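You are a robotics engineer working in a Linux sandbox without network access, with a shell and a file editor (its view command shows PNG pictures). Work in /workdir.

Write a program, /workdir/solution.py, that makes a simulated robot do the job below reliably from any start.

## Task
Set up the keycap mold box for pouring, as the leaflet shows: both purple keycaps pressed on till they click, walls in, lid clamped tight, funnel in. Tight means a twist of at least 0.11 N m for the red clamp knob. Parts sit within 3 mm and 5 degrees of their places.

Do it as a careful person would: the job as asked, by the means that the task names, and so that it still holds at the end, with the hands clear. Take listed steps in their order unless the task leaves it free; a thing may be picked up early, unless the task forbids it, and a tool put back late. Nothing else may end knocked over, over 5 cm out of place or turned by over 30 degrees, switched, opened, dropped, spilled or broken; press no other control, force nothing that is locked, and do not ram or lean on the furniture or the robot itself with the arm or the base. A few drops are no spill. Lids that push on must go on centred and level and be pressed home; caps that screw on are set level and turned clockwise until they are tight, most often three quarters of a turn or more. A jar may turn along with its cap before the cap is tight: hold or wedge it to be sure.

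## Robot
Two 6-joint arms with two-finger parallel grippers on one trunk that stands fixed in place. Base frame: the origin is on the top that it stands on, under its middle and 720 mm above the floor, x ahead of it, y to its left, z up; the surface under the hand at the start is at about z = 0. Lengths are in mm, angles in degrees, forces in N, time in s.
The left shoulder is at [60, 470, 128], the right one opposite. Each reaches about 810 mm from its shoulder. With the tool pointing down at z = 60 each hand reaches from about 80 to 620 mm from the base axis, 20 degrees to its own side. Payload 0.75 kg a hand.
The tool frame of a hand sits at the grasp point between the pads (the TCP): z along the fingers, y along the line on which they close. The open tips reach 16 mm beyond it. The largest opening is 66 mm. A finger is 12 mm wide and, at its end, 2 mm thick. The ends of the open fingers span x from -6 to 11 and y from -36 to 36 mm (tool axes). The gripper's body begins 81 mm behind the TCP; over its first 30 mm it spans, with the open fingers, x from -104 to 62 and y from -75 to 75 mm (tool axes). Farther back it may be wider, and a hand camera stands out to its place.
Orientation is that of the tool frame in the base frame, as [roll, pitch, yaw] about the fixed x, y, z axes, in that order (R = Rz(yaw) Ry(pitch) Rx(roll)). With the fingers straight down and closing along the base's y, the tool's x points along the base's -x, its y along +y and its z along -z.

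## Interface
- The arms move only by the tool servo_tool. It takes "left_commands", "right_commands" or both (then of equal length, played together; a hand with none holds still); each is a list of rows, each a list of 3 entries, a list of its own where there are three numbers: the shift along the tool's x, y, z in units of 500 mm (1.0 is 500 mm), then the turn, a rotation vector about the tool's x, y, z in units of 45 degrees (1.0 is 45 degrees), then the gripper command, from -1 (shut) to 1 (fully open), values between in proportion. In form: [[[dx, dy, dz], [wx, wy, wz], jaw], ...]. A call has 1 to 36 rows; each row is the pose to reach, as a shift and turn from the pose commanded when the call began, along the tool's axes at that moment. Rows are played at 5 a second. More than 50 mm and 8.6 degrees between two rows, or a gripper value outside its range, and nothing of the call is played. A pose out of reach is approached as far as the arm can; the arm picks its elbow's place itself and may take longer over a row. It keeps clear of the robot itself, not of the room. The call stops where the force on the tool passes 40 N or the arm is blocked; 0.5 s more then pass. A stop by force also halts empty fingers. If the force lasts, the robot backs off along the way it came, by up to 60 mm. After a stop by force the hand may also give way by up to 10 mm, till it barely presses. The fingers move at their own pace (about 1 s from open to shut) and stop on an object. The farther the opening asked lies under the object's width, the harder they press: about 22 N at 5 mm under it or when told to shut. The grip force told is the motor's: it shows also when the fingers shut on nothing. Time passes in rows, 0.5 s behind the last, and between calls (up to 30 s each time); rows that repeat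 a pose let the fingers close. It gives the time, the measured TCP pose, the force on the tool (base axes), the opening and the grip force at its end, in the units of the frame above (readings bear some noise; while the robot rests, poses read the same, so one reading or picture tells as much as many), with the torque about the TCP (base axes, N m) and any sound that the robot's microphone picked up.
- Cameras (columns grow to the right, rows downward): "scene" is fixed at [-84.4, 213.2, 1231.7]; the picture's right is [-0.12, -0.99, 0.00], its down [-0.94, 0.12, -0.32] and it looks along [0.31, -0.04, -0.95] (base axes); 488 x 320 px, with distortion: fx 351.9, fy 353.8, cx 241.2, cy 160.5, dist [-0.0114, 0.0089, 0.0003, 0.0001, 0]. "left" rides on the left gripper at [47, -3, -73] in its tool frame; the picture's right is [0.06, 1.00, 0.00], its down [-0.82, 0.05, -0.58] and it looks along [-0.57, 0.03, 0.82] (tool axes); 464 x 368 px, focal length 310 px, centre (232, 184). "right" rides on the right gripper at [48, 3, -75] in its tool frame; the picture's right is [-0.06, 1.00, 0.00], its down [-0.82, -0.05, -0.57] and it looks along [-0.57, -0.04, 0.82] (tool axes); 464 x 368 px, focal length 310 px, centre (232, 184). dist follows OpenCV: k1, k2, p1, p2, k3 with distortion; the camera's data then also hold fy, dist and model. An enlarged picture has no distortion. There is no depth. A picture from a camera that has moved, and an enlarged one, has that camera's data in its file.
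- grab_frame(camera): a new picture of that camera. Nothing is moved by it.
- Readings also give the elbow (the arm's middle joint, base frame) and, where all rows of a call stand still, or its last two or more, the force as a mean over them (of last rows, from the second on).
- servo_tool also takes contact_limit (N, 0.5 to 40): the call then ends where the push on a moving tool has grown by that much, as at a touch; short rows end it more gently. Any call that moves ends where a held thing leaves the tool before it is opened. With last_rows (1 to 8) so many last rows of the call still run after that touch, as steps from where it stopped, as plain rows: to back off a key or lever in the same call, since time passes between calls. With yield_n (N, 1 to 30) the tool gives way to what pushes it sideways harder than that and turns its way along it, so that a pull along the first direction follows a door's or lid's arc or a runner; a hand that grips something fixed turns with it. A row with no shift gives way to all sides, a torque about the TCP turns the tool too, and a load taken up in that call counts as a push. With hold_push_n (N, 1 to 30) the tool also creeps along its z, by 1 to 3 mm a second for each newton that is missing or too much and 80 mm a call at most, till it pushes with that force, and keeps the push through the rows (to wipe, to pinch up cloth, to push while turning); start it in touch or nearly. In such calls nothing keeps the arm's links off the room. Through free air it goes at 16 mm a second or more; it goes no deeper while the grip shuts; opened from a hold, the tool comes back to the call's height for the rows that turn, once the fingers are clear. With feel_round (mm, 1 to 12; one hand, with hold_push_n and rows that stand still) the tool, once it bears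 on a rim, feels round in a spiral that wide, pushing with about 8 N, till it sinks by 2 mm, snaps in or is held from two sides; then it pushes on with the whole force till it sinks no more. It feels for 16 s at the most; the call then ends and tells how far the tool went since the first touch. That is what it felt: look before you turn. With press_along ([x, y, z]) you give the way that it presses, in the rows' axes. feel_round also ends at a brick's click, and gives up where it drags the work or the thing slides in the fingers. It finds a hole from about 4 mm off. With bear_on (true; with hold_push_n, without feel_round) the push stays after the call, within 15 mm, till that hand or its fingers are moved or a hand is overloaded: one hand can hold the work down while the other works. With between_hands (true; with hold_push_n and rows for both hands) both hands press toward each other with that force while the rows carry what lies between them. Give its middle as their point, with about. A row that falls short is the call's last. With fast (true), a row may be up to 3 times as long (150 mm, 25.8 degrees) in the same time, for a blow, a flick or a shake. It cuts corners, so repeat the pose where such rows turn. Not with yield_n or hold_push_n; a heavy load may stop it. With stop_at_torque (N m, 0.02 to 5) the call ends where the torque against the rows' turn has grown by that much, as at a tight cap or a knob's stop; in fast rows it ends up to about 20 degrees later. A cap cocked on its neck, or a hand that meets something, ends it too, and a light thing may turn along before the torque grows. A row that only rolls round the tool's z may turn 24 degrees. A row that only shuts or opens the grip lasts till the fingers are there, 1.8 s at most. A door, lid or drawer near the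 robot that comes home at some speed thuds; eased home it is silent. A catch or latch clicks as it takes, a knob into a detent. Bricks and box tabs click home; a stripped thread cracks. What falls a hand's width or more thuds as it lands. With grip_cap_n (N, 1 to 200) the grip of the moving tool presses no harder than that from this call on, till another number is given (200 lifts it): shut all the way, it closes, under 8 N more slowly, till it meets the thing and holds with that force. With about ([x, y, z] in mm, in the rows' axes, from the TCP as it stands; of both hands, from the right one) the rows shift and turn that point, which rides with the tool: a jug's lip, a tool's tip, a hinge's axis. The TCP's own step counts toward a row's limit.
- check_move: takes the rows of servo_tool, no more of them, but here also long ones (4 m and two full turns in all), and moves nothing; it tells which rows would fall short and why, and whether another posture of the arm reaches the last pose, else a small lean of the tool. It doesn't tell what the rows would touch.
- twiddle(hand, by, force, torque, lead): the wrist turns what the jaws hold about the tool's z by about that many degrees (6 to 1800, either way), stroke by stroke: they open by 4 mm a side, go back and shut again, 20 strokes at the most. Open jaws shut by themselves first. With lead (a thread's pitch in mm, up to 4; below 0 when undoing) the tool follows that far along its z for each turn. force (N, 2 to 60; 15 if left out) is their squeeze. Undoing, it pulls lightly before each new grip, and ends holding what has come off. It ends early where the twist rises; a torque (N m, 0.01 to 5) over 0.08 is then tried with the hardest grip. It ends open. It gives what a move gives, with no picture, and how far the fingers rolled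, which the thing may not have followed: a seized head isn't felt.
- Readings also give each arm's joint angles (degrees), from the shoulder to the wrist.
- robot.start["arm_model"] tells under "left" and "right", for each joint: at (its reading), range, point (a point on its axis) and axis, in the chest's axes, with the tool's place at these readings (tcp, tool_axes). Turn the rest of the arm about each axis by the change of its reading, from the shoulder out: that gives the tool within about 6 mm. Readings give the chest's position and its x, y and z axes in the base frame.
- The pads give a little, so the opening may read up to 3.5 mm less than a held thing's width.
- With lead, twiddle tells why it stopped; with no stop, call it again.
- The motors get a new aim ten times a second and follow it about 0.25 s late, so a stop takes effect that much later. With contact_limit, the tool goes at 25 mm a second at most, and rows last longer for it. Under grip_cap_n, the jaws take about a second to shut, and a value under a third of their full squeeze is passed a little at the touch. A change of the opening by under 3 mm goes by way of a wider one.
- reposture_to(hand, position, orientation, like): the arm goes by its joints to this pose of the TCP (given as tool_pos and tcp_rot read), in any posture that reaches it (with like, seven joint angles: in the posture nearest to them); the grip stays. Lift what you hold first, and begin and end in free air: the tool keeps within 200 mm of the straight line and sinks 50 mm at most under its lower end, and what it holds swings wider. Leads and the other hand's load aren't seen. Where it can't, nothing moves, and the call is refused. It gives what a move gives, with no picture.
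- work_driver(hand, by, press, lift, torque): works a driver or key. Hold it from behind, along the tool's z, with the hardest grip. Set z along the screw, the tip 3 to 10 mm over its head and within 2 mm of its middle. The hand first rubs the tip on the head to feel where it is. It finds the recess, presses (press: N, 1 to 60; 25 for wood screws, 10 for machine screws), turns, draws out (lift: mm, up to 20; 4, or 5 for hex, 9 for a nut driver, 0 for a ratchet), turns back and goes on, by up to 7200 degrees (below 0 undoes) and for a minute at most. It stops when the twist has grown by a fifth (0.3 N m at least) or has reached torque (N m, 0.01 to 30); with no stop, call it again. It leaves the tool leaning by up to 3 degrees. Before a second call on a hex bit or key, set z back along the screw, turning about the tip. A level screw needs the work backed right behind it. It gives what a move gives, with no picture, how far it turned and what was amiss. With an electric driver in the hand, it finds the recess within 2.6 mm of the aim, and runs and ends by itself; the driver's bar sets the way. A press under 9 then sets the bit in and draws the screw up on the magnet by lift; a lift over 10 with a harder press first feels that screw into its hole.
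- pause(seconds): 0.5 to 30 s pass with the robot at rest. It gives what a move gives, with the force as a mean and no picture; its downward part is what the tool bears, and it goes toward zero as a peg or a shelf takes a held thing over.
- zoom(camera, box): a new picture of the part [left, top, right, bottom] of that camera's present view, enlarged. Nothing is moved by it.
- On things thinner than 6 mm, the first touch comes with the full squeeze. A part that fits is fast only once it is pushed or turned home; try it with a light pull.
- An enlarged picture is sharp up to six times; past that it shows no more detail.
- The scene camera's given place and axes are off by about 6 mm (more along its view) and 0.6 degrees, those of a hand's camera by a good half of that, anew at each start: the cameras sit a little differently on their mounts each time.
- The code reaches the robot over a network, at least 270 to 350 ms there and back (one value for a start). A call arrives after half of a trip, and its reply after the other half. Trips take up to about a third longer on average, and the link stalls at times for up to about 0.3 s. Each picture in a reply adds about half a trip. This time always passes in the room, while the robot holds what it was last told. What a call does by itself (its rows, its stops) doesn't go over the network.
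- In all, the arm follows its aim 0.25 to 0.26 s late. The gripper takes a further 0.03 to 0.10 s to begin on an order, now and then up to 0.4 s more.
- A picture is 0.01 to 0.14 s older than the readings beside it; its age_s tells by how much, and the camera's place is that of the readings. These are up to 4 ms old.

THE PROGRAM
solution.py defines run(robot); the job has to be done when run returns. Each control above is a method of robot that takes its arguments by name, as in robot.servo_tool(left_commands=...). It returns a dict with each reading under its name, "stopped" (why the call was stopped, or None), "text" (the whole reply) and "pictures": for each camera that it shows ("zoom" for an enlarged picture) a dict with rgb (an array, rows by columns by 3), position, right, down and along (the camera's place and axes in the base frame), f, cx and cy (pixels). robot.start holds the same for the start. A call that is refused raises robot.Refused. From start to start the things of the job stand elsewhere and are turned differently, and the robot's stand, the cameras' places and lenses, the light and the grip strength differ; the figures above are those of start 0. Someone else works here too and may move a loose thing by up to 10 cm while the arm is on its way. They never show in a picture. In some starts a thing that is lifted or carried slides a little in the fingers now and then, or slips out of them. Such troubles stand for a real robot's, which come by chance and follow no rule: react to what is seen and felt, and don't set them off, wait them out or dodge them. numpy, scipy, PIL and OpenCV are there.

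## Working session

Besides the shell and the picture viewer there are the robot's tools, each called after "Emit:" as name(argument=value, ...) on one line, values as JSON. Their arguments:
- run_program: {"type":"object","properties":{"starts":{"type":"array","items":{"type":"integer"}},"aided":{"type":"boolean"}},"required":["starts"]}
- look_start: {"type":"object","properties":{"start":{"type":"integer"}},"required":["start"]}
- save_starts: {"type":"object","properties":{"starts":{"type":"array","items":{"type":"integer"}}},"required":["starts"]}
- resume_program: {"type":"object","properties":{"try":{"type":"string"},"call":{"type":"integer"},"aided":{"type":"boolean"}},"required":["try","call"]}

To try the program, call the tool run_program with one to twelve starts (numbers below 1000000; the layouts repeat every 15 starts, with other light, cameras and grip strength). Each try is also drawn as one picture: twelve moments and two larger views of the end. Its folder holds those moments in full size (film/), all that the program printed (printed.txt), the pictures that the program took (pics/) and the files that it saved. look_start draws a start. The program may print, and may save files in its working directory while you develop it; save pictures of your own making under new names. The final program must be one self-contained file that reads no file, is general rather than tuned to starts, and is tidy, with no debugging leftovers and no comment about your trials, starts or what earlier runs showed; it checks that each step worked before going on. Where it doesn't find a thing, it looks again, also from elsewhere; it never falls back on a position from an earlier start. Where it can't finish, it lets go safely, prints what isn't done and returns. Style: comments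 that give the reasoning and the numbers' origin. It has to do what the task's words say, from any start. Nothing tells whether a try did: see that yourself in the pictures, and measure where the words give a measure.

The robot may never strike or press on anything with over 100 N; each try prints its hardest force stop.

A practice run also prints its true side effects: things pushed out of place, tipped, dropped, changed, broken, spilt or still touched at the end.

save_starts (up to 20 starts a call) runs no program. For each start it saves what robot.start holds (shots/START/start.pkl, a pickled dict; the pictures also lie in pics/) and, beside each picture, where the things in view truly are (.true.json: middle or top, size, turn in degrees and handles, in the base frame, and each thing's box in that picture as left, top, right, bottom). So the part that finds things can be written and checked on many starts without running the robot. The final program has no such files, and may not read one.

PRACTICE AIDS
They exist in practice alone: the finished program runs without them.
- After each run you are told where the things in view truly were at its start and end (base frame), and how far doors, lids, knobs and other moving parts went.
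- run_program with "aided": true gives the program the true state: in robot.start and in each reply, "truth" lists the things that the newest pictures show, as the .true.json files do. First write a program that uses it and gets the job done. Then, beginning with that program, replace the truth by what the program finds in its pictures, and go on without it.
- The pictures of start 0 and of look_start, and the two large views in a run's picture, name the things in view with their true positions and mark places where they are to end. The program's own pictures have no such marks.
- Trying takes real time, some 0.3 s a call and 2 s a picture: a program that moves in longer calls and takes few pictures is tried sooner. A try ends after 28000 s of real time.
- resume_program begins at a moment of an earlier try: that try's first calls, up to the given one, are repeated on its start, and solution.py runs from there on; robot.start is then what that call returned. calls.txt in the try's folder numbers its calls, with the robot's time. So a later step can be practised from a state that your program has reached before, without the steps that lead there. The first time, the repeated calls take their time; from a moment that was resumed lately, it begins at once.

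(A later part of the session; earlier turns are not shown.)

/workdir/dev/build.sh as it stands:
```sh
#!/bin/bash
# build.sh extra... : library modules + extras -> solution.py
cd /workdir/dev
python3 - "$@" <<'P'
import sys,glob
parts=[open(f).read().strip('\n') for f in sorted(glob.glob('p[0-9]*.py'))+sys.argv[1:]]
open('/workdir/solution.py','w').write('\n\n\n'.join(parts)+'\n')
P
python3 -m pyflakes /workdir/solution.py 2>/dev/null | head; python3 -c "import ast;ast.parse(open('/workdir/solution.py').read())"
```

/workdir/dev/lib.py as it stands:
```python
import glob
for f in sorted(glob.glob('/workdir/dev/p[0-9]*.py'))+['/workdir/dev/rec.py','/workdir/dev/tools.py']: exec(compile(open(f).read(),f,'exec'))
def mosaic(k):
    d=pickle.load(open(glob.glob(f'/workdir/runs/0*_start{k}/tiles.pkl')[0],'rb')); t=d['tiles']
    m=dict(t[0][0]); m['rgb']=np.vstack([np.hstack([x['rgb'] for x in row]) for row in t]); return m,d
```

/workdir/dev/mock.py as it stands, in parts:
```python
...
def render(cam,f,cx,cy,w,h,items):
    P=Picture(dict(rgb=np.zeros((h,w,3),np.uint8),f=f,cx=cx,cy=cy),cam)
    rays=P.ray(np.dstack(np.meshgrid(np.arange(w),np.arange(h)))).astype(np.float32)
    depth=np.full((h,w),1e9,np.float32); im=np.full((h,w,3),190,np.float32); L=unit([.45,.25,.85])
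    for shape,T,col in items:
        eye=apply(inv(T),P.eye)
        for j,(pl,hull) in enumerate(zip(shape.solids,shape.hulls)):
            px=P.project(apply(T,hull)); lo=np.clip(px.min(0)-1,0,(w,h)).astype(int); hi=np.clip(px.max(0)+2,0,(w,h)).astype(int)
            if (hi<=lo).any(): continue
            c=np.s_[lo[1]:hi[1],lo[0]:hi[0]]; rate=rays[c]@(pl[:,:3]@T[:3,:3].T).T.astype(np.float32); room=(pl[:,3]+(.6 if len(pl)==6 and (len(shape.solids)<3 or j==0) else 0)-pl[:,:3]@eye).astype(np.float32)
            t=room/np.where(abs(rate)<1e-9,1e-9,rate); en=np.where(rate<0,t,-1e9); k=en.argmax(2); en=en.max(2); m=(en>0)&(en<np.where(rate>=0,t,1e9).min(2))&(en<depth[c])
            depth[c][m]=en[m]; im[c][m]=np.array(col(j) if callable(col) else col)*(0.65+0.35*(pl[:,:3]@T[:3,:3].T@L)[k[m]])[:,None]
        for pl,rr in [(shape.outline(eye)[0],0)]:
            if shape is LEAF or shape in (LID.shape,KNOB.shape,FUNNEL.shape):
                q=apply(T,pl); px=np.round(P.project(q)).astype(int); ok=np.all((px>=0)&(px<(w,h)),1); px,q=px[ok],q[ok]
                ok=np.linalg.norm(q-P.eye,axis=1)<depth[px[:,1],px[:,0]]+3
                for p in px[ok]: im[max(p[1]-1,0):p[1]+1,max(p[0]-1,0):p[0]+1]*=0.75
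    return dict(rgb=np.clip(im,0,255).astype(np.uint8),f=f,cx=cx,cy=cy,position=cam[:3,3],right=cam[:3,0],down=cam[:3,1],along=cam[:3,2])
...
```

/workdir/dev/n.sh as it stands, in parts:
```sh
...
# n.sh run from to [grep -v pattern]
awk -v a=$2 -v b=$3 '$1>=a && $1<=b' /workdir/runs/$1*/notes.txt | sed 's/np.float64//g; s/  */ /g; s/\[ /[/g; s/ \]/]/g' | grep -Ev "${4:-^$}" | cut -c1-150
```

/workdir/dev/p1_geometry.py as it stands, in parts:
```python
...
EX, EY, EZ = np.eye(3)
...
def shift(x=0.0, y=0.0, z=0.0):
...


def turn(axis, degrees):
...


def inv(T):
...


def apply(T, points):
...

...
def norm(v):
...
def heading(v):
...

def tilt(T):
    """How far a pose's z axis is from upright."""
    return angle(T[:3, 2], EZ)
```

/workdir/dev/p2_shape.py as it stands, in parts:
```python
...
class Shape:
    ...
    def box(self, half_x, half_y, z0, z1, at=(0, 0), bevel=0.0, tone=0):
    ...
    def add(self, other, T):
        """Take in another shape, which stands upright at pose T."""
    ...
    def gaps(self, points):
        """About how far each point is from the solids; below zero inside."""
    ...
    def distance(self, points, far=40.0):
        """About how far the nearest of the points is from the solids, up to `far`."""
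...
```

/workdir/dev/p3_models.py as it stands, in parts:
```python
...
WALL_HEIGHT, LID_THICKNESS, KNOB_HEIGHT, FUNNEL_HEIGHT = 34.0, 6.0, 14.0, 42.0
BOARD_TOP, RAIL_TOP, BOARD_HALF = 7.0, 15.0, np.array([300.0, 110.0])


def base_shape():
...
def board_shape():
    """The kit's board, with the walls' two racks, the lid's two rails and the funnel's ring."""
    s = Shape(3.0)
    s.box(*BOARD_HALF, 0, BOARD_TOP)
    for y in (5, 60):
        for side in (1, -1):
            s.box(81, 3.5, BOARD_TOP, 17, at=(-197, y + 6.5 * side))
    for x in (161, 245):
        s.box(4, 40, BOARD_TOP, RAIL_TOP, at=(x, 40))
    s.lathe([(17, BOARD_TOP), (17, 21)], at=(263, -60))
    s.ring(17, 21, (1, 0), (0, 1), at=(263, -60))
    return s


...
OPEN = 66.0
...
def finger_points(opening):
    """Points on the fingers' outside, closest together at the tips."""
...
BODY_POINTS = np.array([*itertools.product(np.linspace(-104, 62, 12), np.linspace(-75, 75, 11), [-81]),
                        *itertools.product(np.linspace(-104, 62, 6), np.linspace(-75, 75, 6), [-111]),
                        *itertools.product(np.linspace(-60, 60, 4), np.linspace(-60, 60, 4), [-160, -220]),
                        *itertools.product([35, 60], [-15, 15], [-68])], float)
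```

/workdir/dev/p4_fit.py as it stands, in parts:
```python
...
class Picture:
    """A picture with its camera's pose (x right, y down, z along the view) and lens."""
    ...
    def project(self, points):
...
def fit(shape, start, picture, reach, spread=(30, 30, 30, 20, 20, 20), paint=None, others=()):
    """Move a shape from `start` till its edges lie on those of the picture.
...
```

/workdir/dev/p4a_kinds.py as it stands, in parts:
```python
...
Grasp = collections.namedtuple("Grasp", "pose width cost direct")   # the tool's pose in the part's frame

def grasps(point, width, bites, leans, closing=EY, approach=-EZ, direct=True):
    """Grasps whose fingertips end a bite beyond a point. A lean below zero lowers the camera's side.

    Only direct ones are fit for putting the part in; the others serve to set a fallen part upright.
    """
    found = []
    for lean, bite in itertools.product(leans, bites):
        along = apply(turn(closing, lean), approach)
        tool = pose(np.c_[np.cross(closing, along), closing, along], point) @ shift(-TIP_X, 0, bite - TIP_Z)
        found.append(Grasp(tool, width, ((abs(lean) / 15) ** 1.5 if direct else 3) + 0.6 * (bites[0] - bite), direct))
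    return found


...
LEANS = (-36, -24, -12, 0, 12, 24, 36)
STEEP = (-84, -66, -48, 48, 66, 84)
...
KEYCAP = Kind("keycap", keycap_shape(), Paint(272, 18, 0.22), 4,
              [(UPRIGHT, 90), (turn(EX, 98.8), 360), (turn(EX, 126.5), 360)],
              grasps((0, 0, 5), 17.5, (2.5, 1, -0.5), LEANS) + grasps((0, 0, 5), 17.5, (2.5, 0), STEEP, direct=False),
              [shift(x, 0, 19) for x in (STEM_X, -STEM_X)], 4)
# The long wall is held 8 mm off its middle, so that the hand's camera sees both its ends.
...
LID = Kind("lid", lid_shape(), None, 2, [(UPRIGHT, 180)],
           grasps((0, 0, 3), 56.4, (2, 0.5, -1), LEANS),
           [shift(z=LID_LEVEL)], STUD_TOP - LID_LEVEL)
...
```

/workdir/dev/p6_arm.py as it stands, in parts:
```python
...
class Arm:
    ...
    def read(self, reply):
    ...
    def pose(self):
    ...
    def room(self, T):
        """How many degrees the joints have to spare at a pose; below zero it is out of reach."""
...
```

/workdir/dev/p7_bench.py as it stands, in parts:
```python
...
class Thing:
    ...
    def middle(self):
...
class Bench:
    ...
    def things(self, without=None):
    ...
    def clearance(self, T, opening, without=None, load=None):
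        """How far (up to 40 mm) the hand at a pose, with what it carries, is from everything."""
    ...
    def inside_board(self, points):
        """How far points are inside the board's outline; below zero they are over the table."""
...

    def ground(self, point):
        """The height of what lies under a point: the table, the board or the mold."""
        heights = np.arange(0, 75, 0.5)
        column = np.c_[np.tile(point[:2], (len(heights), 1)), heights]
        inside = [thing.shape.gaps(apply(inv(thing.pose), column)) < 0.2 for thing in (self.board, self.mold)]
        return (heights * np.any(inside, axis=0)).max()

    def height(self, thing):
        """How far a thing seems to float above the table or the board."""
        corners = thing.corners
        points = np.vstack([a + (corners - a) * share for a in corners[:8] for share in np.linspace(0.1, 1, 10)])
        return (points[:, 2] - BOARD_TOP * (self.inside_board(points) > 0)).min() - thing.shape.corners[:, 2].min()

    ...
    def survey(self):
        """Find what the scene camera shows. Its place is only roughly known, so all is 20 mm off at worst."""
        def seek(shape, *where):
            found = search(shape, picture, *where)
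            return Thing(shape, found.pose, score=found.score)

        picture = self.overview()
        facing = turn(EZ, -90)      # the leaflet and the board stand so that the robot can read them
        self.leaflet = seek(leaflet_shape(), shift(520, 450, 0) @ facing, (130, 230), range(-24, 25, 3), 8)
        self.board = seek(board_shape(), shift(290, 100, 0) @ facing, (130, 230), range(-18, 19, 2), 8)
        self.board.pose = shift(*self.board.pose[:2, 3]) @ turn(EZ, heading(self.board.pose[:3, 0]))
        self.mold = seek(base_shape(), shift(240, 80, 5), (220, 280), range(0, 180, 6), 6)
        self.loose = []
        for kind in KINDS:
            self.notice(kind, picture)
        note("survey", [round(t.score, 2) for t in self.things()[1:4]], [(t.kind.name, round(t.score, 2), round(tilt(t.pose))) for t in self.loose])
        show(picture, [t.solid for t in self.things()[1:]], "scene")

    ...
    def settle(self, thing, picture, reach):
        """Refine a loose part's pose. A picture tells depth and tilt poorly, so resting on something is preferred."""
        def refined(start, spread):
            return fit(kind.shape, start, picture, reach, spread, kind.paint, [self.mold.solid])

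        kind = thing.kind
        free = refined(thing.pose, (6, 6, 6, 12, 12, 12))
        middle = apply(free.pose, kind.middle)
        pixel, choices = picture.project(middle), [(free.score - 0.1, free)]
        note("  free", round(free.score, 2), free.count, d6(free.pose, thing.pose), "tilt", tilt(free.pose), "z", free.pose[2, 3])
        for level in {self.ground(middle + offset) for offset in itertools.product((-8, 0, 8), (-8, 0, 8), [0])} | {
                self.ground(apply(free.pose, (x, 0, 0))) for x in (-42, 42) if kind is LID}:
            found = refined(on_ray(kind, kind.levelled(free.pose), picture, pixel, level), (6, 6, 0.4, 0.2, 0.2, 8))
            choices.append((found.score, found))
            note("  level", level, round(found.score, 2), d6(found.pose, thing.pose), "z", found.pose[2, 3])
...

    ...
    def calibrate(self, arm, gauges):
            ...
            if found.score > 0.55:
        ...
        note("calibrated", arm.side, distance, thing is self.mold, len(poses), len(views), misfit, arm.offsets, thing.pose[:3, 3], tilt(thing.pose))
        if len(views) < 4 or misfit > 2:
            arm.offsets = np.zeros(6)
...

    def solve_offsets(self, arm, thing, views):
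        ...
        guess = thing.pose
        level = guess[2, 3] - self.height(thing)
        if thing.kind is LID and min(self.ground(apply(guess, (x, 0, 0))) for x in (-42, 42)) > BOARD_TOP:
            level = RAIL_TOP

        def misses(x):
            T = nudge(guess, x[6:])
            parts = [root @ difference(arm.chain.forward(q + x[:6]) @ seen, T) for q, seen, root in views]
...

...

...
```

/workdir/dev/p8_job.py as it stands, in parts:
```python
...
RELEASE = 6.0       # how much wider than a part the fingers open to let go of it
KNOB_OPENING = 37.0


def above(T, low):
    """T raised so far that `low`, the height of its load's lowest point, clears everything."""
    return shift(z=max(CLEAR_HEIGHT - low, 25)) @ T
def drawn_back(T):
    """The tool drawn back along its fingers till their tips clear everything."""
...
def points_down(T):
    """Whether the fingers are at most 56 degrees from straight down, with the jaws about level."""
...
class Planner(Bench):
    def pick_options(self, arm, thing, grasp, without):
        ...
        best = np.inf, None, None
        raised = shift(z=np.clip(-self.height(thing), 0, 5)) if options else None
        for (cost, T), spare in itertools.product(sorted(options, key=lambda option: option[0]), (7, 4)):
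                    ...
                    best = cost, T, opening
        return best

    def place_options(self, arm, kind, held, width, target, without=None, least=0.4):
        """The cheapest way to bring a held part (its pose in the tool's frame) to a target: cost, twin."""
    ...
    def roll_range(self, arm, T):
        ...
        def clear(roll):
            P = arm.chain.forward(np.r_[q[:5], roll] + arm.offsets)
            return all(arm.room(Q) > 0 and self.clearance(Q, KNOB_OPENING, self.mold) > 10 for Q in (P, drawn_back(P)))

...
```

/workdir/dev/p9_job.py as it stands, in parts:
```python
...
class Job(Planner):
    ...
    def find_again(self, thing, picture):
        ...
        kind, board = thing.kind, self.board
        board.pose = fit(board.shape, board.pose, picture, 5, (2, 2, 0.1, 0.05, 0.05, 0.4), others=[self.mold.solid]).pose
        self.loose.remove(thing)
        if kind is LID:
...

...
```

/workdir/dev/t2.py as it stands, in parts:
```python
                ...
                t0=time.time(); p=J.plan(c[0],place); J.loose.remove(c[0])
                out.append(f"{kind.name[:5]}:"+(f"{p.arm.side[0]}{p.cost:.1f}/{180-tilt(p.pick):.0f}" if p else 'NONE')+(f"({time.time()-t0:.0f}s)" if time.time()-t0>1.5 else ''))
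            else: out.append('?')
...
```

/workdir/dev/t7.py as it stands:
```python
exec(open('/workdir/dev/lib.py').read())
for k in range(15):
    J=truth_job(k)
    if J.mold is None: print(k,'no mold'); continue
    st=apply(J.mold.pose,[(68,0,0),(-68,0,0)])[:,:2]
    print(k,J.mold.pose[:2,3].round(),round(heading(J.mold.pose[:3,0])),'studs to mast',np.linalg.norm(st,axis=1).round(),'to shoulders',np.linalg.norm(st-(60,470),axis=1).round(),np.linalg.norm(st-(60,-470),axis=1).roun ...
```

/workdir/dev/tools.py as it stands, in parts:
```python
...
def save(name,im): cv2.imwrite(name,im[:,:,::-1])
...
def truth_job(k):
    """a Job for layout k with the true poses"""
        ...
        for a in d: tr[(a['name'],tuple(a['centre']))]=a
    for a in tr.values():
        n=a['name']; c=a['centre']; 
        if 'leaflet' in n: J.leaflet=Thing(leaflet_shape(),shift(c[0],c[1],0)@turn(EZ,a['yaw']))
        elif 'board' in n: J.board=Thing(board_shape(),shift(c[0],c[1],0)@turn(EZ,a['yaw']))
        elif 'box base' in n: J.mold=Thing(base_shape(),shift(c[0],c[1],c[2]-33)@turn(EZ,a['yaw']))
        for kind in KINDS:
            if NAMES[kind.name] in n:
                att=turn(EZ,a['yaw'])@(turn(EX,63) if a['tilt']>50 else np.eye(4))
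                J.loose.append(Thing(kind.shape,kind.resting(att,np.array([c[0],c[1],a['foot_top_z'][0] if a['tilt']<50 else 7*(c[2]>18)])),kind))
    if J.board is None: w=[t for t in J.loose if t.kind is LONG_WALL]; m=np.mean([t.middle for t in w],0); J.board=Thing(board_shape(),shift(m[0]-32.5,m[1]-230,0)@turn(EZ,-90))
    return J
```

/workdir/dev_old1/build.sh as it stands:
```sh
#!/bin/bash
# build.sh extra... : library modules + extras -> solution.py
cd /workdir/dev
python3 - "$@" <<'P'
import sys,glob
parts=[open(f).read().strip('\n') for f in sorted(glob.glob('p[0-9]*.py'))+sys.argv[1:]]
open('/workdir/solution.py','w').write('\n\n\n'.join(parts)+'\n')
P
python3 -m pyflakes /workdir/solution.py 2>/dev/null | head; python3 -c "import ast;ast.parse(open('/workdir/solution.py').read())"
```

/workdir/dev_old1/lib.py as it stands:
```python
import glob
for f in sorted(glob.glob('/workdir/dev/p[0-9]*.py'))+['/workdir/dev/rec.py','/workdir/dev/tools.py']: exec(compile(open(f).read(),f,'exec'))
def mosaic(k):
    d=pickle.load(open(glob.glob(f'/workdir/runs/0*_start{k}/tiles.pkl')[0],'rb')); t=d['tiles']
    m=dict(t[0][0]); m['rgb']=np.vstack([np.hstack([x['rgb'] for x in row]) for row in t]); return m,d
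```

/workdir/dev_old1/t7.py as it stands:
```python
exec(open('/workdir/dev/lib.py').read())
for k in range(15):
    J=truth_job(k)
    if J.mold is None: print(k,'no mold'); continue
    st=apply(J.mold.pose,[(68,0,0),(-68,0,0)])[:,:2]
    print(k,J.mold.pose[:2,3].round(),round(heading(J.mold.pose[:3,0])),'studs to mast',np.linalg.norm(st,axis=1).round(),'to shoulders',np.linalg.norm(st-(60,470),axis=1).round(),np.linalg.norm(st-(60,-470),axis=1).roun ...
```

```bash
cd /workdir/dev; OMP_NUM_THREADS=1 python3 t7.py | cut -c1-260; cat > t8.py <<'P'
exec(open('/workdir/dev/lib.py').read())
for k in (1,5):
    J=truth_job(k); t=[t for t in J.loose if t.kind is KEYCAP][0]; print(k,t.pose[:3,3],heading(t.pose[:3,0]),[(o.kind.name if o.kind else '-',round(o.shape.distance(apply(inv(o.pose),t.corners),200))) for o in J.things(t) if o.shape.distance(apply(inv(o.pose),t.corners),200)<90])
    for arm in J.arms[:1]:
        for g in KEYCAP.grasps:
            if abs(g.cost-sorted(h.cost for h in KEYCAP.grasps if abs(h.pose[0,2]-g.pose[0,2])<1e-6 and abs(h.pose[2,2]-g.pose[2,2])<1e-6)[0])>1e-6: continue
            print(round(heading((-g.pose[2,2],g.pose[0,2]))),[(round(min(arm.room(P) for P in (T,drawn_back(T),shift(z=60)@T))),round(min(J.clearance(T@shift(z=-b),25.5,t) for b in (0,8,30,80)),1)) for T in (t.pose@w@g.pose for w in KEYCAP.twins) if points_down(T)])
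P
OMP_NUM_THREADS=1 python3 t8.py | sed 's/np.float64//g'
```

```text
0 [189.  39.] 103 studs to mast [203. 206.] to shoulders [382. 518.] [586. 466.] [('fun', 233, -150), ('key', 399, 240), ('kno', 357, 109), ('key', 348, 203), ('kno', 150, 225)]
1 [243. 150.] 82 studs to mast [333. 248.] to shoulders [318. 424.] [714. 579.] [('fun', 359, 99), ('key', 360, 344), ('kno', 176, 26), ('key', 433, 190), ('kno', 340, 217)]
2 [275. 140.] -90 studs to mast [284. 345.] to shoulders [452. 339.] [583. 711.] [('fun', 116, 79), ('kno', 233, 256), ('key', 467, 204), ('kno', 400, 177)]
3 [201. -51.] 0 studs to mast [274. 142.] to shoulders [561. 526.] [468. 425.] [('fun', 148, -154), ('key', 267, 339), ('kno', 397, -256), ('key', 159, 247), ('kno', 96, 25)]
4 [307. 119.] 6 studs to mast [395. 264.] to shoulders [466. 401.] [674. 609.] [('fun', 151, 148), ('key', 91, 279), ('kno', 167, -133), ('key', 363, 225), ('kno', 460, 179)]
5 [142. 171.] -98 studs to mast [168. 282.] to shoulders [373. 249.] [578. 714.] [('fun', 263, 152), ('key', 178, 450), ('kno', 248, 262), ('key', 183, 504), ('kno', 396, 162)]
6 [107. 215.] 80 studs to mast [306. 176.] to shoulders [197. 324.] [754. 619.] [('fun', 139, -122), ('key', 403, 145), ('kno', 309, 168), ('key', 320, 467), ('kno', 79, 40)]
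7 [224.  78.] 14 studs to mast [305. 170.] to shoulders [440. 420.] [610. 541.] [('fun', 209, -113), ('key', 275, 412), ('kno', 235, 216), ('key', 301, 457), ('kno', 363, 54)]
8 [160. 141.] 170 studs to mast [179. 261.] to shoulders [319. 380.] [624. 622.] [('fun', 378, 145), ('key', 232, 264), ('kno', 169, -24), ('kno', 206, -183)]
9 [284. 123.] -91 studs to mast [288. 343.] to shoulders [471. 359.] [570. 698.] [('fun', 200, 57), ('key', 358, 58), ('kno', 117, 24), ('key', 396, 413), ('kno', 263, -65)]
10 [159.   1.] -5 studs to mast [227.  92.] to shoulders [503. 464.] [494. 478.] [('fun', 382, 160), ('key', 180, 174), ('kno', 127, -127), ('key', 67, 277), ('kno', 242, -179)]
11 [139. 234.] -104 studs to mast [208. 338.] to shoulders [308. 195.] [641. 776.] [('fun', 154, -190), ('key', 341, 344), ('kno', 222, 93), ('key', 219, -10), ('kno', 358, 64)]
12 [194.  27.] -15 studs to mast [260. 136.] to shoulders [502. 431.] [519. 519.] [('fun', 127, -108), ('key', 355, 127), ('kno', 379, 49), ('key', 310, -30), ('kno', 214, -78)]
13 [148. 136.] -85 studs to mast [168. 248.] to shoulders [413. 279.] [546. 679.] [('fun', 130, -7), ('key', 366, 479), ('kno', 367, 200), ('key', 189, 426), ('kno', 226, -95)]
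14 [230. 199.] -90 studs to mast [265. 352.] to shoulders [379. 265.] [625. 756.] [('fun', 131, 210), ('key', 417, 223), ('kno', 67, 104), ('key', 201, 504), ('kno', 340, -25)]
1 [360. 344.   7.] 130.0 [('-', 54), ('-', 0), ('long wall', 13), ('short wall', 29), ('long wall', 68), ('short wall', 68)]
36 [(-1, (-42.5)), (17, (-48.6)), (4, (-3.0)), (29, (-2.5))]
24 [(1, (-26.8)), (24, (-29.0)), (6, (-1.7)), (25, (-2.2))]
12 [(4, (-10.1)), (33, (-10.4)), (17, (-1.4)), (25, (-2.2))]
0 [(10, (-1.7)), (30, (-1.9)), (30, (-19.9)), (30, (-24.1))]
-12 [(17, (-2.0)), (25, (-2.2)), (37, (-41.0)), (38, (-47.4))]
-24 [(6, (-2.3)), (24, (-2.5)), (23, (-54.2)), (32, (-68.4))]
-36 [(4, (-3.0)), (29, (-8.3)), (7, (-55.6)), (20, (-83.0))]
84 []
66 []
48 [(-7, (-57.5)), (10, (-76.7)), (-10, (-4.2)), (24, (-7.5))]
-48 [(-11, (-7.0)), (32, (-10.0)), (-8, (-56.0)), (10, (-85.7))]
-66 []
-84 []
5 [178. 450.   0.] 83.0 [('-', 9), ('-', 0), ('long wall', 90), ('keycap', 27)]
36 [(7, (-35.5)), (-16, (-3.1)), (8, (-36.0)), (-18, (-70.1))]
24 [(9, (-35.3)), (-16, (-20.1)), (7, (-35.9)), (-8, (-69.6))]
12 [(6, (-35.9)), (-15, (-44.5)), (6, (-35.9)), (-1, (-48.2))]
0 [(5, (-35.6)), (-14, (-66.2)), (5, (-35.0)), (6, (-19.6))]
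-12 [(6, (-35.6)), (-12, (-73.0)), (7, (-35.7)), (13, (-3.4))]
-24 [(8, (-36.0)), (-9, (-73.8)), (9, (-35.6)), (19, (-3.4))]
-36 [(11, (-35.6)), (-17, (-69.0)), (12, (-33.4)), (23, (-4.2))]
84 []
66 []
48 [(-2, (-34.7)), (-16, (-8.0)), (-1, (-35.7)), (-18, (-68.9))]
-48 [(15, (-28.6)), (-19, (-70.0)), (16, (-22.0)), (17, (-13.4))]
-66 []
-84 []
```

```bash
cd /workdir/dev; cat > t8.py <<'P'
exec(open('/workdir/dev/lib.py').read())
J=truth_job(5); t=[t for t in J.loose if t.kind is KEYCAP][0]; arm=J.arms[0]
print(J.board.pose[:2,3],heading(J.board.pose[:3,0]),J.inside_board(t.middle),[o.middle.round() for o in J.loose if o.kind is KEYCAP])
for lean in (-12,-24,-36):
  for bite in (2.5,1,-.5):
    g=grasps((0,0,5),17.5,(bite,),(lean,))[0]; T=t.pose@KEYCAP.twins[3]@g.pose
    near=apply(T,finger_points(22)); body=apply(T,BODY_POINTS)
    print(lean,bite,round(near[:,2].min(),1),[(round(o.shape.distance(apply(inv(o.pose),near)),1),round(o.shape.distance(apply(inv(o.pose),body))-6,1)) for o in (J.trunk,J.board)])
P
OMP_NUM_THREADS=1 python3 t8.py | sed 's/np.float64//g'; python3 - <<'P'
exec(open('/workdir/dev/lib.py').read())
ims=[]
for k,pt in ((5,(178,460,5)),(1,(360,344,10))):
    m,d=mosaic(k); p=Picture(m); c=p.project(np.array(pt,float)).astype(int); r=110
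    ims.append(cv2.resize(p.rgb[max(c[1]-r,0):c[1]+r,max(c[0]-r,0):c[0]+r],(600,600),interpolation=cv2.INTER_CUBIC))
save('/workdir/pics/t.png',np.hstack(ims))
P
```

```text
[275. 140.] -90.0 -10.0 [array([178., 450.,   7.]), array([183., 504.,   7.])]
-12 2.5 1.5 [((2.0), (-42.4)), ((-3.4), 34.0)]
-12 1 3.0 [((1.7), (-42.7)), ((-2.6), 34.0)]
-12 -0.5 4.5 [((1.4), (-43.0)), ((-2.1), 34.0)]
-24 2.5 0.7 [((-12.2), (-61.8)), ((-3.2), 34.0)]
-24 1 2.1 [((-12.8), (-62.4)), ((-2.6), 34.0)]
-24 -0.5 3.5 [((-13.4), (-63.0)), ((-2.2), 34.0)]
-36 2.5 0.1 [((-24.1), (-60.6)), ((-3.0), 34.0)]
-36 1 1.3 [((-24.9), (-59.4)), ((-3.3), 34.0)]
-36 -0.5 2.5 [((-25.7), (-60.5)), ((-2.5), 34.0)]
```

View /workdir/pics/t.png

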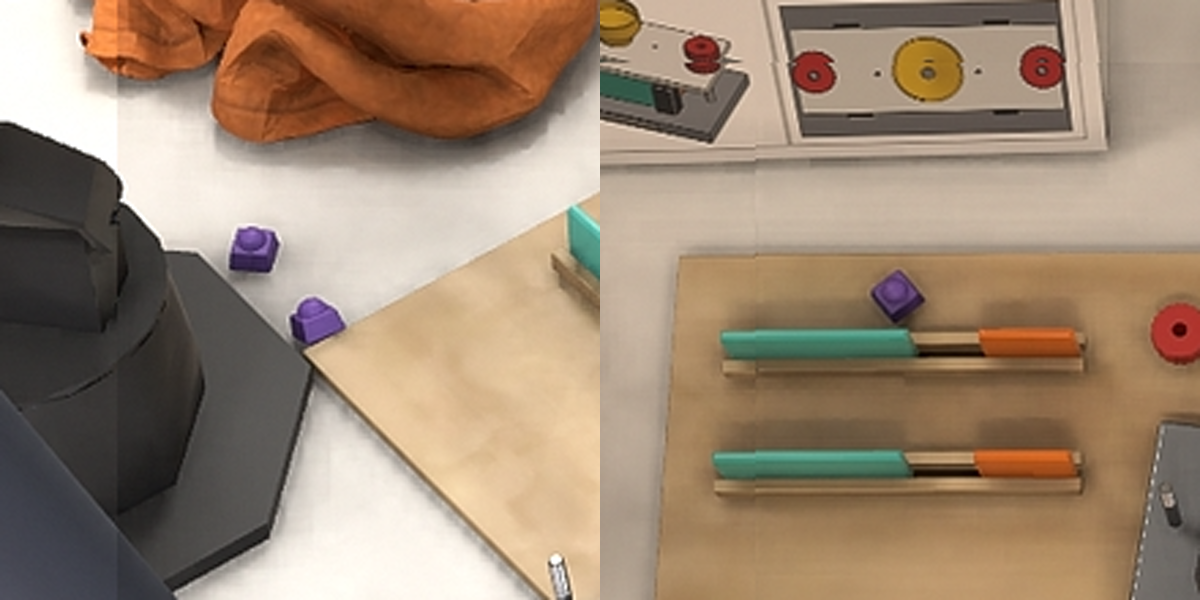

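```bash
cd /workdir/dev; python3 - <<'P'
def sub(f,a,b):
    s=open(f).read(); assert s.count(a)==1,(f,a,s.count(a)); open(f,'w').write(s.replace(a,b))
def between(f,a,b,new):
    s=open(f).read(); i=s.index(a); j=s.index(b,i) if b else len(s); open(f,'w').write(s[:i]+new+s[j:])
f='p8_job.py'
between(f,'        raised = shift(z=np.clip(-self.height(thing)','        return best\n\n    def place_options','''        sunk = np.clip(-self.height(thing), 0, 5) if options else 0
        for (cost, T), (spare, give, price) in itertools.product(sorted(options, key=lambda option: option[0]), SQUEEZES):
            cost, opening, P = cost + price, min(grasp.width + 2 * spare, OPEN), shift(z=sunk + give) @ T
            if cost < best[0] and all(self.clearance(P @ shift(z=-back), opening, without) > 1.2 for back in (0, 8, 30, 80)):
                cost += max(6 - self.clearance(shift(z=4) @ P, opening, without), 0) / 2
                if cost < best[0]:
                    best = cost, T, opening
''')
sub(f,'KNOB_OPENING = 37.0\n','''KNOB_OPENING = 37.0
# Ways to get the fingers round a part, for ever tighter spots: the room on each side of the part,
# how far the fingertips may stop short by coming to rest on something, and what that costs.
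SQUEEZES = [(7.5, 0, 0), (4.5, 0, 1.5), (2.8, 0, 4), (4.5, 3.8, 8)]
''')
sub(f,'self.clearance(Q, KNOB_OPENING, self.mold) > 10','self.clearance(Q, KNOB_OPENING, self.mold) > 4')
f='p4a_kinds.py'
sub(f,'def grasps(point, width, bites, leans, closing=EY, approach=-EZ, direct=True):','def grasps(point, width, bites, leans, closing=EY, approach=-EZ, direct=True, price=0.0):')
sub(f,"        found.append(Grasp(tool, width, ((abs(lean) / 15) ** 1.5 if direct else 3) + 0.6 * (bites[0] - bite), direct))\n","""        cost = price + ((abs(lean) / 15) ** 1.5 if direct else 3) + 0.6 * (bites[0] - bite)
        found.append(Grasp(tool, width, cost, direct))
""")
sub(f,"              grasps((0, 0, 5), 17.5, (2.5, 1, -0.5), LEANS) + grasps((0, 0, 5), 17.5, (2.5, 0), STEEP, direct=False),\n","""              grasps((0, 0, 5), 16.5, (2.5, 1, -0.5), LEANS) + grasps((0, 0, 5), 16.5, (2.5, 0), STEEP, direct=False)
              + [grasp for x in (4, -4) for grasp in grasps((x, 0, 5), 16.5, (1.5,), LEANS[1:-1], price=2.5)],
""")
f='t2.py'
sub(f,"{180-tilt(p.pick):.0f}","{180-tilt(p.pick):.0f}/{p.opening-p.grasp.width:.0f}")
P
export OMP_NUM_THREADS=1;  python3 t2.py 1 5 10 > /tmp/a.txt 2>&1 &  python3 t2.py 2 11 > /tmp/b.txt 2>&1; wait; cat /tmp/a.txt /tmp/b.txt; python3 - <<'P'
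import json,glob
for k,n in ((5,'keycap'),(11,'lid'),(2,'funnel')):
    s=set()
    for f in glob.glob(f'/workdir/shots/{k}/**/*.true.json',recursive=True):
        d=json.load(open(f)); d=d if isinstance(d,list) else [v for v in d.values() if isinstance(v,list)][0]
        for a in d:
            if n in a['name']: s.add(str([a[x] for x in ('centre','yaw','tilt','foot_top_z')]))
    print(k,s)
P
```

```text
1 keyca:l9.5/0/6(5s) keyca:l2.4/12/15 long :l0.8/0/15 long :l0.8/0/15 short:l1.1/0/15 short:l1.1/0/15 lid:l1.2/12/10 knob:l0.2/0/15 [320, 0] knob:l0.2/0/15 [320, 0] funne:l0.2/0/15
5 keyca:NONE(52s) keyca:l3.3/24/15(2s) long :l0.8/0/15 long :l0.8/0/15 short:l1.3/0/15 short:l1.2/0/15 lid:l1.2/12/10 knob:l0.5/0/15 [320, 0] knob:l0.7/0/15 [320, 0] funne:l0.3/0/15
10 keyca:l0.6/0/15 keyca:l0.5/0/15 long :l1.0/0/15 long :l0.9/0/15 short:l1.1/0/15 short:l1.0/0/15 lid:r0.8/0/10 knob:r0.3/0/15 [320, 320] knob:r0.4/0/15(2s) [60, 65] funne:l0.2/0/15
2 keyca:l0.4/0/15 ? long :l0.8/0/15 long :l0.7/0/15 short:l1.1/0/15 short:l1.0/0/15 lid:l1.2/12/10 knob:l0.3/0/15 [320, 0] knob:l0.4/0/15 [320, 0] funne:l11.2/29/15(2s)
11 keyca:l1.1/0/15 keyca:l0.4/0/15 long :l0.7/0/15 long :l0.7/0/15 short:l1.1/0/15 short:l1.1/0/15 lid:r14.8/0/10(13s) knob:l0.3/0/15 [320, 0] knob:l0.2/0/15 [240, 0] funne:l4.3/36/15
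5 {'[[178.0, 450.0, 11.0], 83.0, 28, [0.0, 22.0]]', '[[183.0, 504.0, 8.0], 135.0, 0, [0.0, 15.0]]'}
11 {'[[326.0, -196.0, 18.0], -91.0, 0, [15.0, 21.0]]'}
2 {'[[116.0, 79.0, 14.0], -75.0, 62, [-18.0, 47.0]]'}
```

```bash
cd /workdir/dev; python3 - <<'P'
def sub(f,a,b):
    s=open(f).read(); assert s.count(a)==1,(f,a,s.count(a)); open(f,'w').write(s.replace(a,b))
sub('tools.py',"    if J.board is None: w=","""    for a in tr.values():
        if 3<a['tilt']<50 and J.board is not None:
            for t in J.loose:
                if norm((t.middle-a['centre'])[:2])<3:
                    g=np.array([J.inside_board(t.middle+e)-J.inside_board(t.middle-e) for e in (EX,EY)]+[0]); R=turn(np.cross(g,EZ),a['tilt'])@turn(EZ,a['yaw'])
                    t.pose=shift(*(a['centre']-apply(R,t.kind.middle)))@R; print(k,'tilted',t.kind.name,a['centre'],a['tilt'],round(J.height(t),1))
    if J.board is None: w=""")
P
export OMP_NUM_THREADS=1; python3 -c "
exec(open('/workdir/dev/lib.py').read())
for k in range(15): truth_job(k)
"; python3 t2.py 5 > /tmp/a.txt 2>&1 & ./build.sh rec.py; timeout 550 python3 mock.py 0 2>&1 | tail -20 | cut -c1-400; cat /tmp/a.txt
```

```text
0 tilted knob [150.0, 225.0, 11.0] 31 -1.1
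0 tilted knob [150.0, 225.0, 11.0] 31 -1.1
Traceback (most recent call last):
  File "/workdir/dev/mock.py", line 69, in <module>
    M=Mock(int(sys.argv[1]),sys.argv[2].split(':') if len(sys.argv)>2 else None)
  File "/workdir/dev/mock.py", line 27, in __init__
    s.W=W=truth_job(k); LEAF=W.leaflet.shape; s.start=dict(W.robot.start); s.A={a.side:a for a in W.arms}; s.drop=drop; s.turned=0; s.n=0
          ~~~~~~~~~^^^
  File "/workdir/dev/tools.py", line 69, in truth_job
    if 3<a['tilt']<50 and J.board is not None:
         ~^^^^^^^^
KeyError: 'tilt'
5 tilted keycap [178.0, 450.0, 11.0] 28 -0.2
5 tilted knob [396.0, 162.0, 9.0] 12 -2.5
Traceback (most recent call last):
  File "/workdir/dev/t2.py", line 3, in <module>
    J=truth_job(k); out=[]
  File "/workdir/dev/tools.py", line 69, in truth_job
    if 3<a['tilt']<50 and J.board is not None:
         ~^^^^^^^^
KeyError: 'tilt'Traceback (most recent call last):
  File "<string>", line 3, in <module>
    for k in range(15): truth_job(k)
                        ~~~~~~~~~^^^
  File "/workdir/dev/tools.py", line 69, in truth_job
    if 3<a['tilt']<50 and J.board is not None:
         ~^^^^^^^^
KeyError: 'tilt'
```

```bash
cd /workdir/dev; sed -i "s/if 3<a\['tilt'\]<50 and/if 3<a.get('tilt',0)<50 and/" tools.py
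export OMP_NUM_THREADS=1; python3 -c "
exec(open('/workdir/dev/lib.py').read())
for k in range(15): truth_job(k)
"; sed -i "s/; print(k,'tilted'.*$//" tools.py; python3 t2.py 5 > /tmp/a.txt 2>&1 & timeout 550 python3 mock.py 0 2>&1 | tail -20 | cut -c1-600; cat /tmp/a.txt
```

```text
0 tilted knob [150.0, 225.0, 11.0] 31 -1.1
5 tilted keycap [178.0, 450.0, 11.0] 28 -0.2
5 tilted knob [396.0, 162.0, 9.0] 12 -2.5
14 tilted keycap [201.0, 504.0, 12.0] 29 -0.4
! the long wall isn't where it was; ! the long wall isn't where it was; ! the long wall isn't where it was; ! the long wall isn't where it was; ! the long wall isn't where it was; ! the long wall isn't where it was; ! the long wall isn't where it was; ! the long wall isn't where it was; Stopped, as the long wall isn't where it was. Not done: long wall, short wall, short wall, lid, knob, knob, funnel

time 105
long wall [ 285.4 -208.5   17. ] short wall [ 195.8 -187.9   17. ] long wall [ 0.3 24.1 31. ] short wall [ 208.1 -134.3   17. ] lid [-132.2  -92.6   11. ] funnel [-194.1   -0.4   21. ] keycap [-15.5  -1.   26.4] knob [  30.4 -179.4    6.7] keycap [14.5 -2.5 26.4] knob [190.   -3.8   4. ] 
5 keyca:l12.3/34/6(5s) keyca:l3.3/24/15(2s) long :l0.8/0/15 long :l0.8/0/15 short:l1.3/0/15 short:l1.2/0/15 lid:l1.2/12/10 knob:l0.5/0/15 [320, 0] knob:l0.4/12/15 [320, 0] funne:l0.3/0/15
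```

```bash
cd /workdir/dev; grep -n "=====" /tmp/mock0/notes.txt; awk '/===== long wall/{n++} n==2' /tmp/mock0/notes.txt | head -24 | sed 's/np.float64//g; s/  */ /g' | cut -c1-150; ls /tmp/mock0 | tail -3
```

```text
19:37 ===== keycap
66:80 ===== keycap
183:195 ===== long wall
219:230 ===== long wall
230 ===== long wall
232 free 0.82 308 [-0.06 0.88 1.72 -0.42 -0.1 -0.01] tilt 2.89 z 9.23
232 level 8.0 0.85 [ 0.25 1.13 0.78 2.33 -0.87 0.01] z 8.29
232 level 18.0 0.86 [-0.25 6.48 10.48 2.32 -0.96 0.09] z 17.99
232 leaning 0.82 [-0.05 0.68 1.48 -0.74 -0.09 -0.03] tilt 3.19
232 v062 long wall [0.86]
236 free 0.59 330 [0.25 2.58 0.65 3.22 1.56 0.07] tilt 3.6 z 18.64
236 level 8.0 0.88 [ 1.07 -5.33 -9.64 -0.01 -0.06 -0.06] z 8.35
236 level 18.0 0.69 [ 1.24 1.8 -0.25 0.05 -0.06 -0.05] z 17.74
236 v063 close 0.88
236 pick long wall left 0.3 lean 0.01 tilt 0.01 height 1.35 [ 1.04 -5.33 -9.64 -0.01 -0.06 -0.06]
236 TROUBLE the long wall isn't where it was
240 free 0.75 250 [-0.12 1.19 1.66 1.51 0.27 -0.02] tilt 1.91 z 10.09
240 level 8.5 0.77 [ 0.03 -0.09 0.05 -0.36 -0.06 0.01] z 8.47
240 level 18.5 0.78 [ 0.28 6.43 10.04 -0.37 -0.05 0.01] z 18.47
240 leaning 0.76 [-0.19 -0.05 -0.05 -0.04 0.33 0. ] tilt 0.51
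240 v064 long wall [0.78]
244 free 0.72 270 [-0.86 -2.42 -4.24 -1.66 1.73 0.02] tilt 2.4 z 14.22
244 level 8.5 0.87 [-0.01 -6.62 -9.74 -0.01 0. 0.03] z 8.72
244 level 18.5 0.69 [ 0.23 0.82 -0.17 0.05 0. 0.02] z 18.3
244 leaning 0.84 [-0.68 -6.85 -9.94 -2.26 1.17 0.05] tilt 2.54
244 v065 close 0.87
244 pick long wall left 0.3 lean 0.01 tilt 0.01 height 1.72 [-0.02 -6.61 -9.75 -0.01 0. 0.03]
244 TROUBLE the long wall isn't where it was
v076.pkl
v077.jpg
v077.pkl
```

```bash
cd /workdir/dev; python3 - <<'P'
def sub(f,a,b):
    s=open(f).read(); assert s.count(a)==1,(f,a,s.count(a)); open(f,'w').write(s.replace(a,b))
def between(f,a,b,new):
    s=open(f).read(); i=s.index(a); j=s.index(b,i) if b else len(s); open(f,'w').write(s[:i]+new+s[j:])
f='p7_bench.py'
between(f,'    def ground(','    def height(','''    def ground(self, point):
        """The height of what lies under a point: the table, the board or the mold."""
        heights = np.arange(0, 75, 0.5)
        column = apply(inv(self.mold.pose), np.c_[np.tile(point[:2], (len(heights), 1)), heights])
        return max((heights * (self.mold.shape.gaps(column) < 0.2)).max(), BOARD_TOP * (self.inside_board(point) > 0))

    def on_rails(self, thing):
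        return thing.kind is LID and norm(apply(inv(self.board.pose), thing.middle)[:2] - RAILS) < 30

''')
between(f,'        for level in {self.ground(middle + offset)','            found = refined(on_ray','''        levels = {self.ground(middle + offset) for offset in itertools.product((-8, 0, 8), (-8, 0, 8), [0])}
        for level in [RAIL_TOP] if self.on_rails(thing) else levels:
''')
between(f,'        level = guess[2, 3] - self.height(thing)\n','\n        def misses','''        level = RAIL_TOP if self.on_rails(thing) else guess[2, 3] - self.height(thing)
''')
sub(f,"        self.board.pose = shift(*self.board.pose[:2, 3]) @ turn(EZ, heading(self.board.pose[:3, 0]))\n","        self.board.pose = flat(self.board.pose)\n")
sub('p1_geometry.py','def tilt(T):','''def flat(T):
    """A pose laid flat on the table: only its x, y and heading are kept."""
    return shift(*T[:2, 3]) @ turn(EZ, heading(T[:3, 0]))


def tilt(T):''')
sub('p9_job.py',"        board.pose = fit(board.shape, board.pose, picture, 5, (2, 2, 0.1, 0.05, 0.05, 0.4), others=[self.mold.solid]).pose\n","        board.pose = flat(fit(board.shape, board.pose, picture, 5, (2, 2, 1, 0.1, 0.1, 0.4), others=[self.mold.solid]).pose)\n")
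sub('p3_models.py',"np.array([300.0, 110.0])\n","np.array([300.0, 110.0])\nRAILS = np.array([203.0, 40.0])     # the middle between the lid's two rails, on the board\n")
sub('p3_models.py',"""    for x in (161, 245):
        s.box(4, 40, BOARD_TOP, RAIL_TOP, at=(x, 40))""","""    for x in (-42, 42):
        s.box(4, 40, BOARD_TOP, RAIL_TOP, at=RAILS + (x, 0))""")
P
python3 -c "
exec(open('/workdir/dev/lib.py').read())
for k in range(15):
    J=truth_job(k); print(apply(inv(J.board.pose),[t for t in J.loose if t.kind is LID][0].middle).round(),end='')
"; echo; sed -n 66,110p /tmp/mock0/notes.txt | sed 's/np.float64//g; s/  */ /g' | cut -c1-130 | grep -v " v0"
```

```text
[203.  41.  18.][202.  40.  18.][203.  40.  18.][203.  39.  18.][203.  40.  18.][202.  40.  18.][203.  41.  18.][203.  38.  18.][202.  40.  18.][202.  40.  18.][203.  40.  18.][202.  33.  18.][203.  39.  18.][203.  40.  18.][203.  41.  18.]
80 ===== keycap
82 free 0.87 347 [ 0.17 0.58 2.3 1.88 7.07 -0.88] tilt 3.13 z 14.37
82 level 0.0 0.48 [ -1.17 -2.99 -11.8 -0.92 5.95 -2.65] z 0.28
86 free 0.78 349 [ 0.16 -1.7 -5.18 -1.66 -0.58 1.37] tilt 1.37 z 9.2
86 level 0.0 0.44 [ -0.79 -5.23 -14.37 -2.89 -1.11 1.56] z 0.01
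86 leaning 0.41 [ -0.35 -3.71 -14.05 -0.33 -1.04 1.69] tilt 2.59
86 pick keycap left 0.5 lean 1.37 tilt 1.37 height 8.89 [ 0.06 -1.18 -5.08 -1.66 -0.58 1.37]
91 at [ 0. -0. 0. -0. -0. 0.]
92 grip 17.72 30 [ 0. -0. 0.01 -0. -0. 0. ]
95 in hand 0.63 321 [ 0.77 0.82 0.53 -0.23 0.01 -0.04] opening 17.72
95 slid? 0.72 320 [ 0.39 0.87 1.35 -0.06 -0.15 0.13]
97 in hand 0.74 321 [0.96 0.76 0.14 0.02 0.08 0.56] opening 17.72
97 slid? 0.81 319 [ 1.09 0.87 0.23 -0.01 2.15 0.56]
97 located 0.78 636 [-0.14 -0.71 -0.74 0.24 0.4 0.48] free 0.76 0.39 
103 in hand 0.71 321 [0.79 0.75 0.25 0.07 0.03 0.84] opening 17.72
103 slid? 0.87 319 [ 0.46 0.91 1.15 -0.11 1. 0.67]
103 located 0.63 592 [ 0.76 -0.57 0.48 0.05 -0.01 -0.01] free 0.58 0.26 
103 lined up [0.52 6.51]
104 down -3 0.0 0.02 [ 0.03 -2.98] [0, 0, 0]
105 down -6 0.0 0.02 [ 0.03 -5.98] [0, 0, 0]
106 down -9 0.0 0.02 [ 0.04 -8.98] [0, 0, 0]
107 down -12 0.0 1.28 [ 0.05 -10.72] [0, 0, 0]
108 down -15 0.0 4.28 [ 0.08 -10.72] [0, 0, 0]
109 down -18 0.0 7.27 [ 0.11 -10.73] [0, 0, 0]
112 in hand 0.85 318 [ 0.2 0.06 -0.18 -0. 0.04 -0.06] opening 17.72
112 slid? 0.88 318 [ 0.68 0.09 -1.06 -0.01 1.07 -0.23]
112 located 0.8 659 [-0.79 0.68 -0.43 -0.06 -0. 0.01] free 0.8 0.38 
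118 in hand 0.88 318 [ 0.16 0.11 -0.14 -0.04 0.02 -0.05] opening 17.72
118 located 0.65 608 [ 0.8 -0.66 0.42 0.08 0.04 -0.06] free 0.6 0.32 
118 lined up [1.01 7.55]
124 in hand 0.87 317 [ 0.2 0.11 -0.17 -0.03 0.03 -0.08] opening 17.72
124 located 0.57 577 [ 1.94 0.96 0.54 -0.06 0.05 -1.78] free 0.61 0.3 
```

```bash
cd /workdir/dev; python3 - <<'P'
def sub(f,a,b):
    s=open(f).read(); assert s.count(a)==1,(f,a,s.count(a)); open(f,'w').write(s.replace(a,b))
sub('p7_bench.py',"""        levels = {self.ground(middle + offset) for offset in itertools.product((-8, 0, 8), (-8, 0, 8), [0])}
""","""        levels = {self.ground(middle)} | ({0, BOARD_TOP} if abs(self.inside_board(middle)) < 30 else set())
""")
P
./build.sh rec.py; export OMP_NUM_THREADS=1; (timeout 570 python3 mock.py 11 2>&1 | tail -8 | cut -c1-700 > /tmp/a.txt) & timeout 570 python3 mock.py 2 knob:1 2>&1 | tail -8 | cut -c1-700; wait; cat /tmp/a.txt
```

```text
! the right arm's pictures don't agree; ! the right arm's pictures don't agree; ! the right arm's pictures don't agree; Stopped, as the right arm's pictures don't agree. Not done: keycap, keycap, long wall, long wall, short wall, short wall, lid, knob, knob, funnel

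time 92
long wall [-230.   60.   17.] short wall [-138.   60.   17.] long wall [-230.    5.   17.] short wall [-138.    5.   17.] lid [203.  40.  11.] funnel [  61.  -159.     8.2] knob [-116.   -42.     6.7] keycap [-64.  192.    0.4] knob [-37.  125.   -0.3] 
! the right arm's pictures don't agree; ! the right arm's pictures don't agree; ! the right arm's pictures don't agree; Stopped, as the right arm's pictures don't agree. Not done: keycap, keycap, long wall, long wall, short wall, short wall, lid, knob, knob, funnel

time 95
long wall [-53.7 207.2  20. ] short wall [ 36.  227.5  20. ] long wall [-41.4 153.6  20. ] short wall [ 48.4 173.9  20. ] lid [372.  285.5  14. ] funnel [407.8 117.1  17. ] keycap [-155.6  169.4    3.4] knob [116.7 114.6   9.7] keycap [217.4 136.7  10.4] knob [112.  253.6   9.7] 
```

```bash
cd /workdir/dev; for k in 2 11; do head -13 /tmp/mock$k/notes.txt | sed 's/np.float64//g; s/  */ /g' | cut -c1-200; done
```

```text
1 mount left 0.94 [ 1.08 -0.28 -1.51 -0.04 0.16 1.05]
2 mount right 0.94 [ 3.93 2.29 -6.02 1.02 0.04 1.49]
14 survey [0.97, 0.78, 0.8] [('keycap', (0.73), 7), ('long wall', (0.55), 16), ('long wall', (0.6), 15), ('short wall', (0.56), 3), ('short wall', (0.58), 2), ('lid', 0.91, 2), ('knob', (0.61), 3), ('
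14 v000 scene
16 view 0.99 551 [-0.58 -0.46 -0.77 -0.73 -2.56 -1.66]
18 view 0.98 723 [-4.52 0.35 5.53 1.96 3.43 0.54]
20 view 0.96 669 [-2.05 -6.3 0.17 -2.64 -2.95 -2.15]
22 view 0.91 672 [-1.48 -2.89 1.45 -0.97 -0.7 -0.35]
24 view 0.96 673 [ 1.53 -0.19 2.56 0.32 -0.11 1.43]
26 view 0.98 640 [ 0.81 0.74 -0.23 0.37 0.51 0.45]
26 calibrated right 215 False 43 6 2.36 [-0.16 0.38 -0.35 0.08 0.64 0.22] [312.46 -65.12 15.09] 1.56
26 TROUBLE the right arm's pictures don't agree
27 mount left 0.94 [ 1.08 -0.29 -1.52 -0.05 0.16 1.05]
1 mount left 0.94 [ 1.93 0.24 -3.97 0.2 0.15 0.92]
2 mount right 0.95 [-1.82 6.14 -4.25 0.67 0.22 1.29]
14 survey [0.96, 0.78, 0.82] [('keycap', (0.63), 8), ('keycap', (0.71), 1), ('long wall', (0.7), 8), ('long wall', (0.73), 7), ('short wall', (0.74), 8), ('short wall', (0.72), 8), ('lid', 0.95, 2), (
14 v000 scene
16 view 0.99 570 [ 4.47 0.45 -6.22 0.65 -1.53 -0.82]
18 view 0.89 550 [-3.11 -0.84 -0.86 -1.06 0.28 0.01]
20 view 0.96 751 [-1.85 3.71 4.12 -0.45 0.83 0.1 ]
22 view 0.97 673 [-1.41 -1.71 -0.56 -0.3 -0.54 -0.23]
24 view 0.9 660 [-1.56 -1.22 2.48 -1.34 -0.55 -0.79]
26 view 0.99 672 [ 1.91 3.54 2.33 0.27 -1.46 0.28]
26 calibrated right 215 False 51 6 2.1 [-0. 0.29 -0.26 -0.05 0.55 0.73] [ 324.12 -197.58 15.4 ] 0.62
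26 TROUBLE the right arm's pictures don't agree
27 mount left 0.94 [ 1.91 0.22 -3.97 0.19 0.16 0.91]
```

```bash
cd /workdir/dev; python3 - <<'P'
def sub(f,a,b):
    s=open(f).read(); assert s.count(a)==1,(f,a,s.count(a)); open(f,'w').write(s.replace(a,b))
sub('mock.py',"(.6 if len(pl)==6 and (len(shape.solids)<3 or j==0) else 0)","(.2 if shape is LID.shape else .9 if len(pl)==6 and j==0 and len(shape.solids)>15 else 0)")
sub('p7_bench.py',"misfit > 2:","misfit > 3:")
P
./build.sh rec.py; export OMP_NUM_THREADS=1; (timeout 570 python3 mock.py 11 2>&1 | tail -8 | cut -c1-700 > /tmp/a.txt) & timeout 570 python3 mock.py 2 knob:1 2>&1 | tail -8 | cut -c1-700; wait; cat /tmp/a.txt
```

```text
! no keycap is to be seen; ! no keycap is to be seen; ! no keycap is to be seen; ! no keycap is to be seen; ! no keycap is to be seen; ! no keycap is to be seen; ! no keycap is to be seen; ! no keycap is to be seen; Stopped, as no keycap is to be seen. Not done: keycap, long wall, long wall, short wall, short wall, lid, knob, knob, funnel

time 151
long wall [-230.   60.   17.] short wall [-138.   60.   17.] long wall [-230.    5.   17.] short wall [-138.    5.   17.] lid [203.  40.  11.] funnel [  61.  -159.     8.2] knob [-116.   -42.     6.7] keycap [-15.   -0.1  26.4] knob [-37.  125.   -0.3] 
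! the knob isn't where it was; ! the knob isn't where it was; ! the fingers didn't close on the knob as they should; ! the knob wasn't where it had been; ! the knob wasn't where it had been; Stopped, as the knob wasn't where it had been. Not done: knob, knob, funnel

time 218
long wall [-0.1 23.2 31. ] short wall [43.6 -0.4 31. ] long wall [ -0.2 -23.9  31. ] short wall [-44.2  -0.2  31. ] lid [-134.6   16.3   19.4] funnel [407.8 117.1  17. ] keycap [-15.3  -0.2  26.4] knob [116.7 114.6   9.7] keycap [14.4 -0.1 26.4] knob [-69.4  -2.   66.7] 
```

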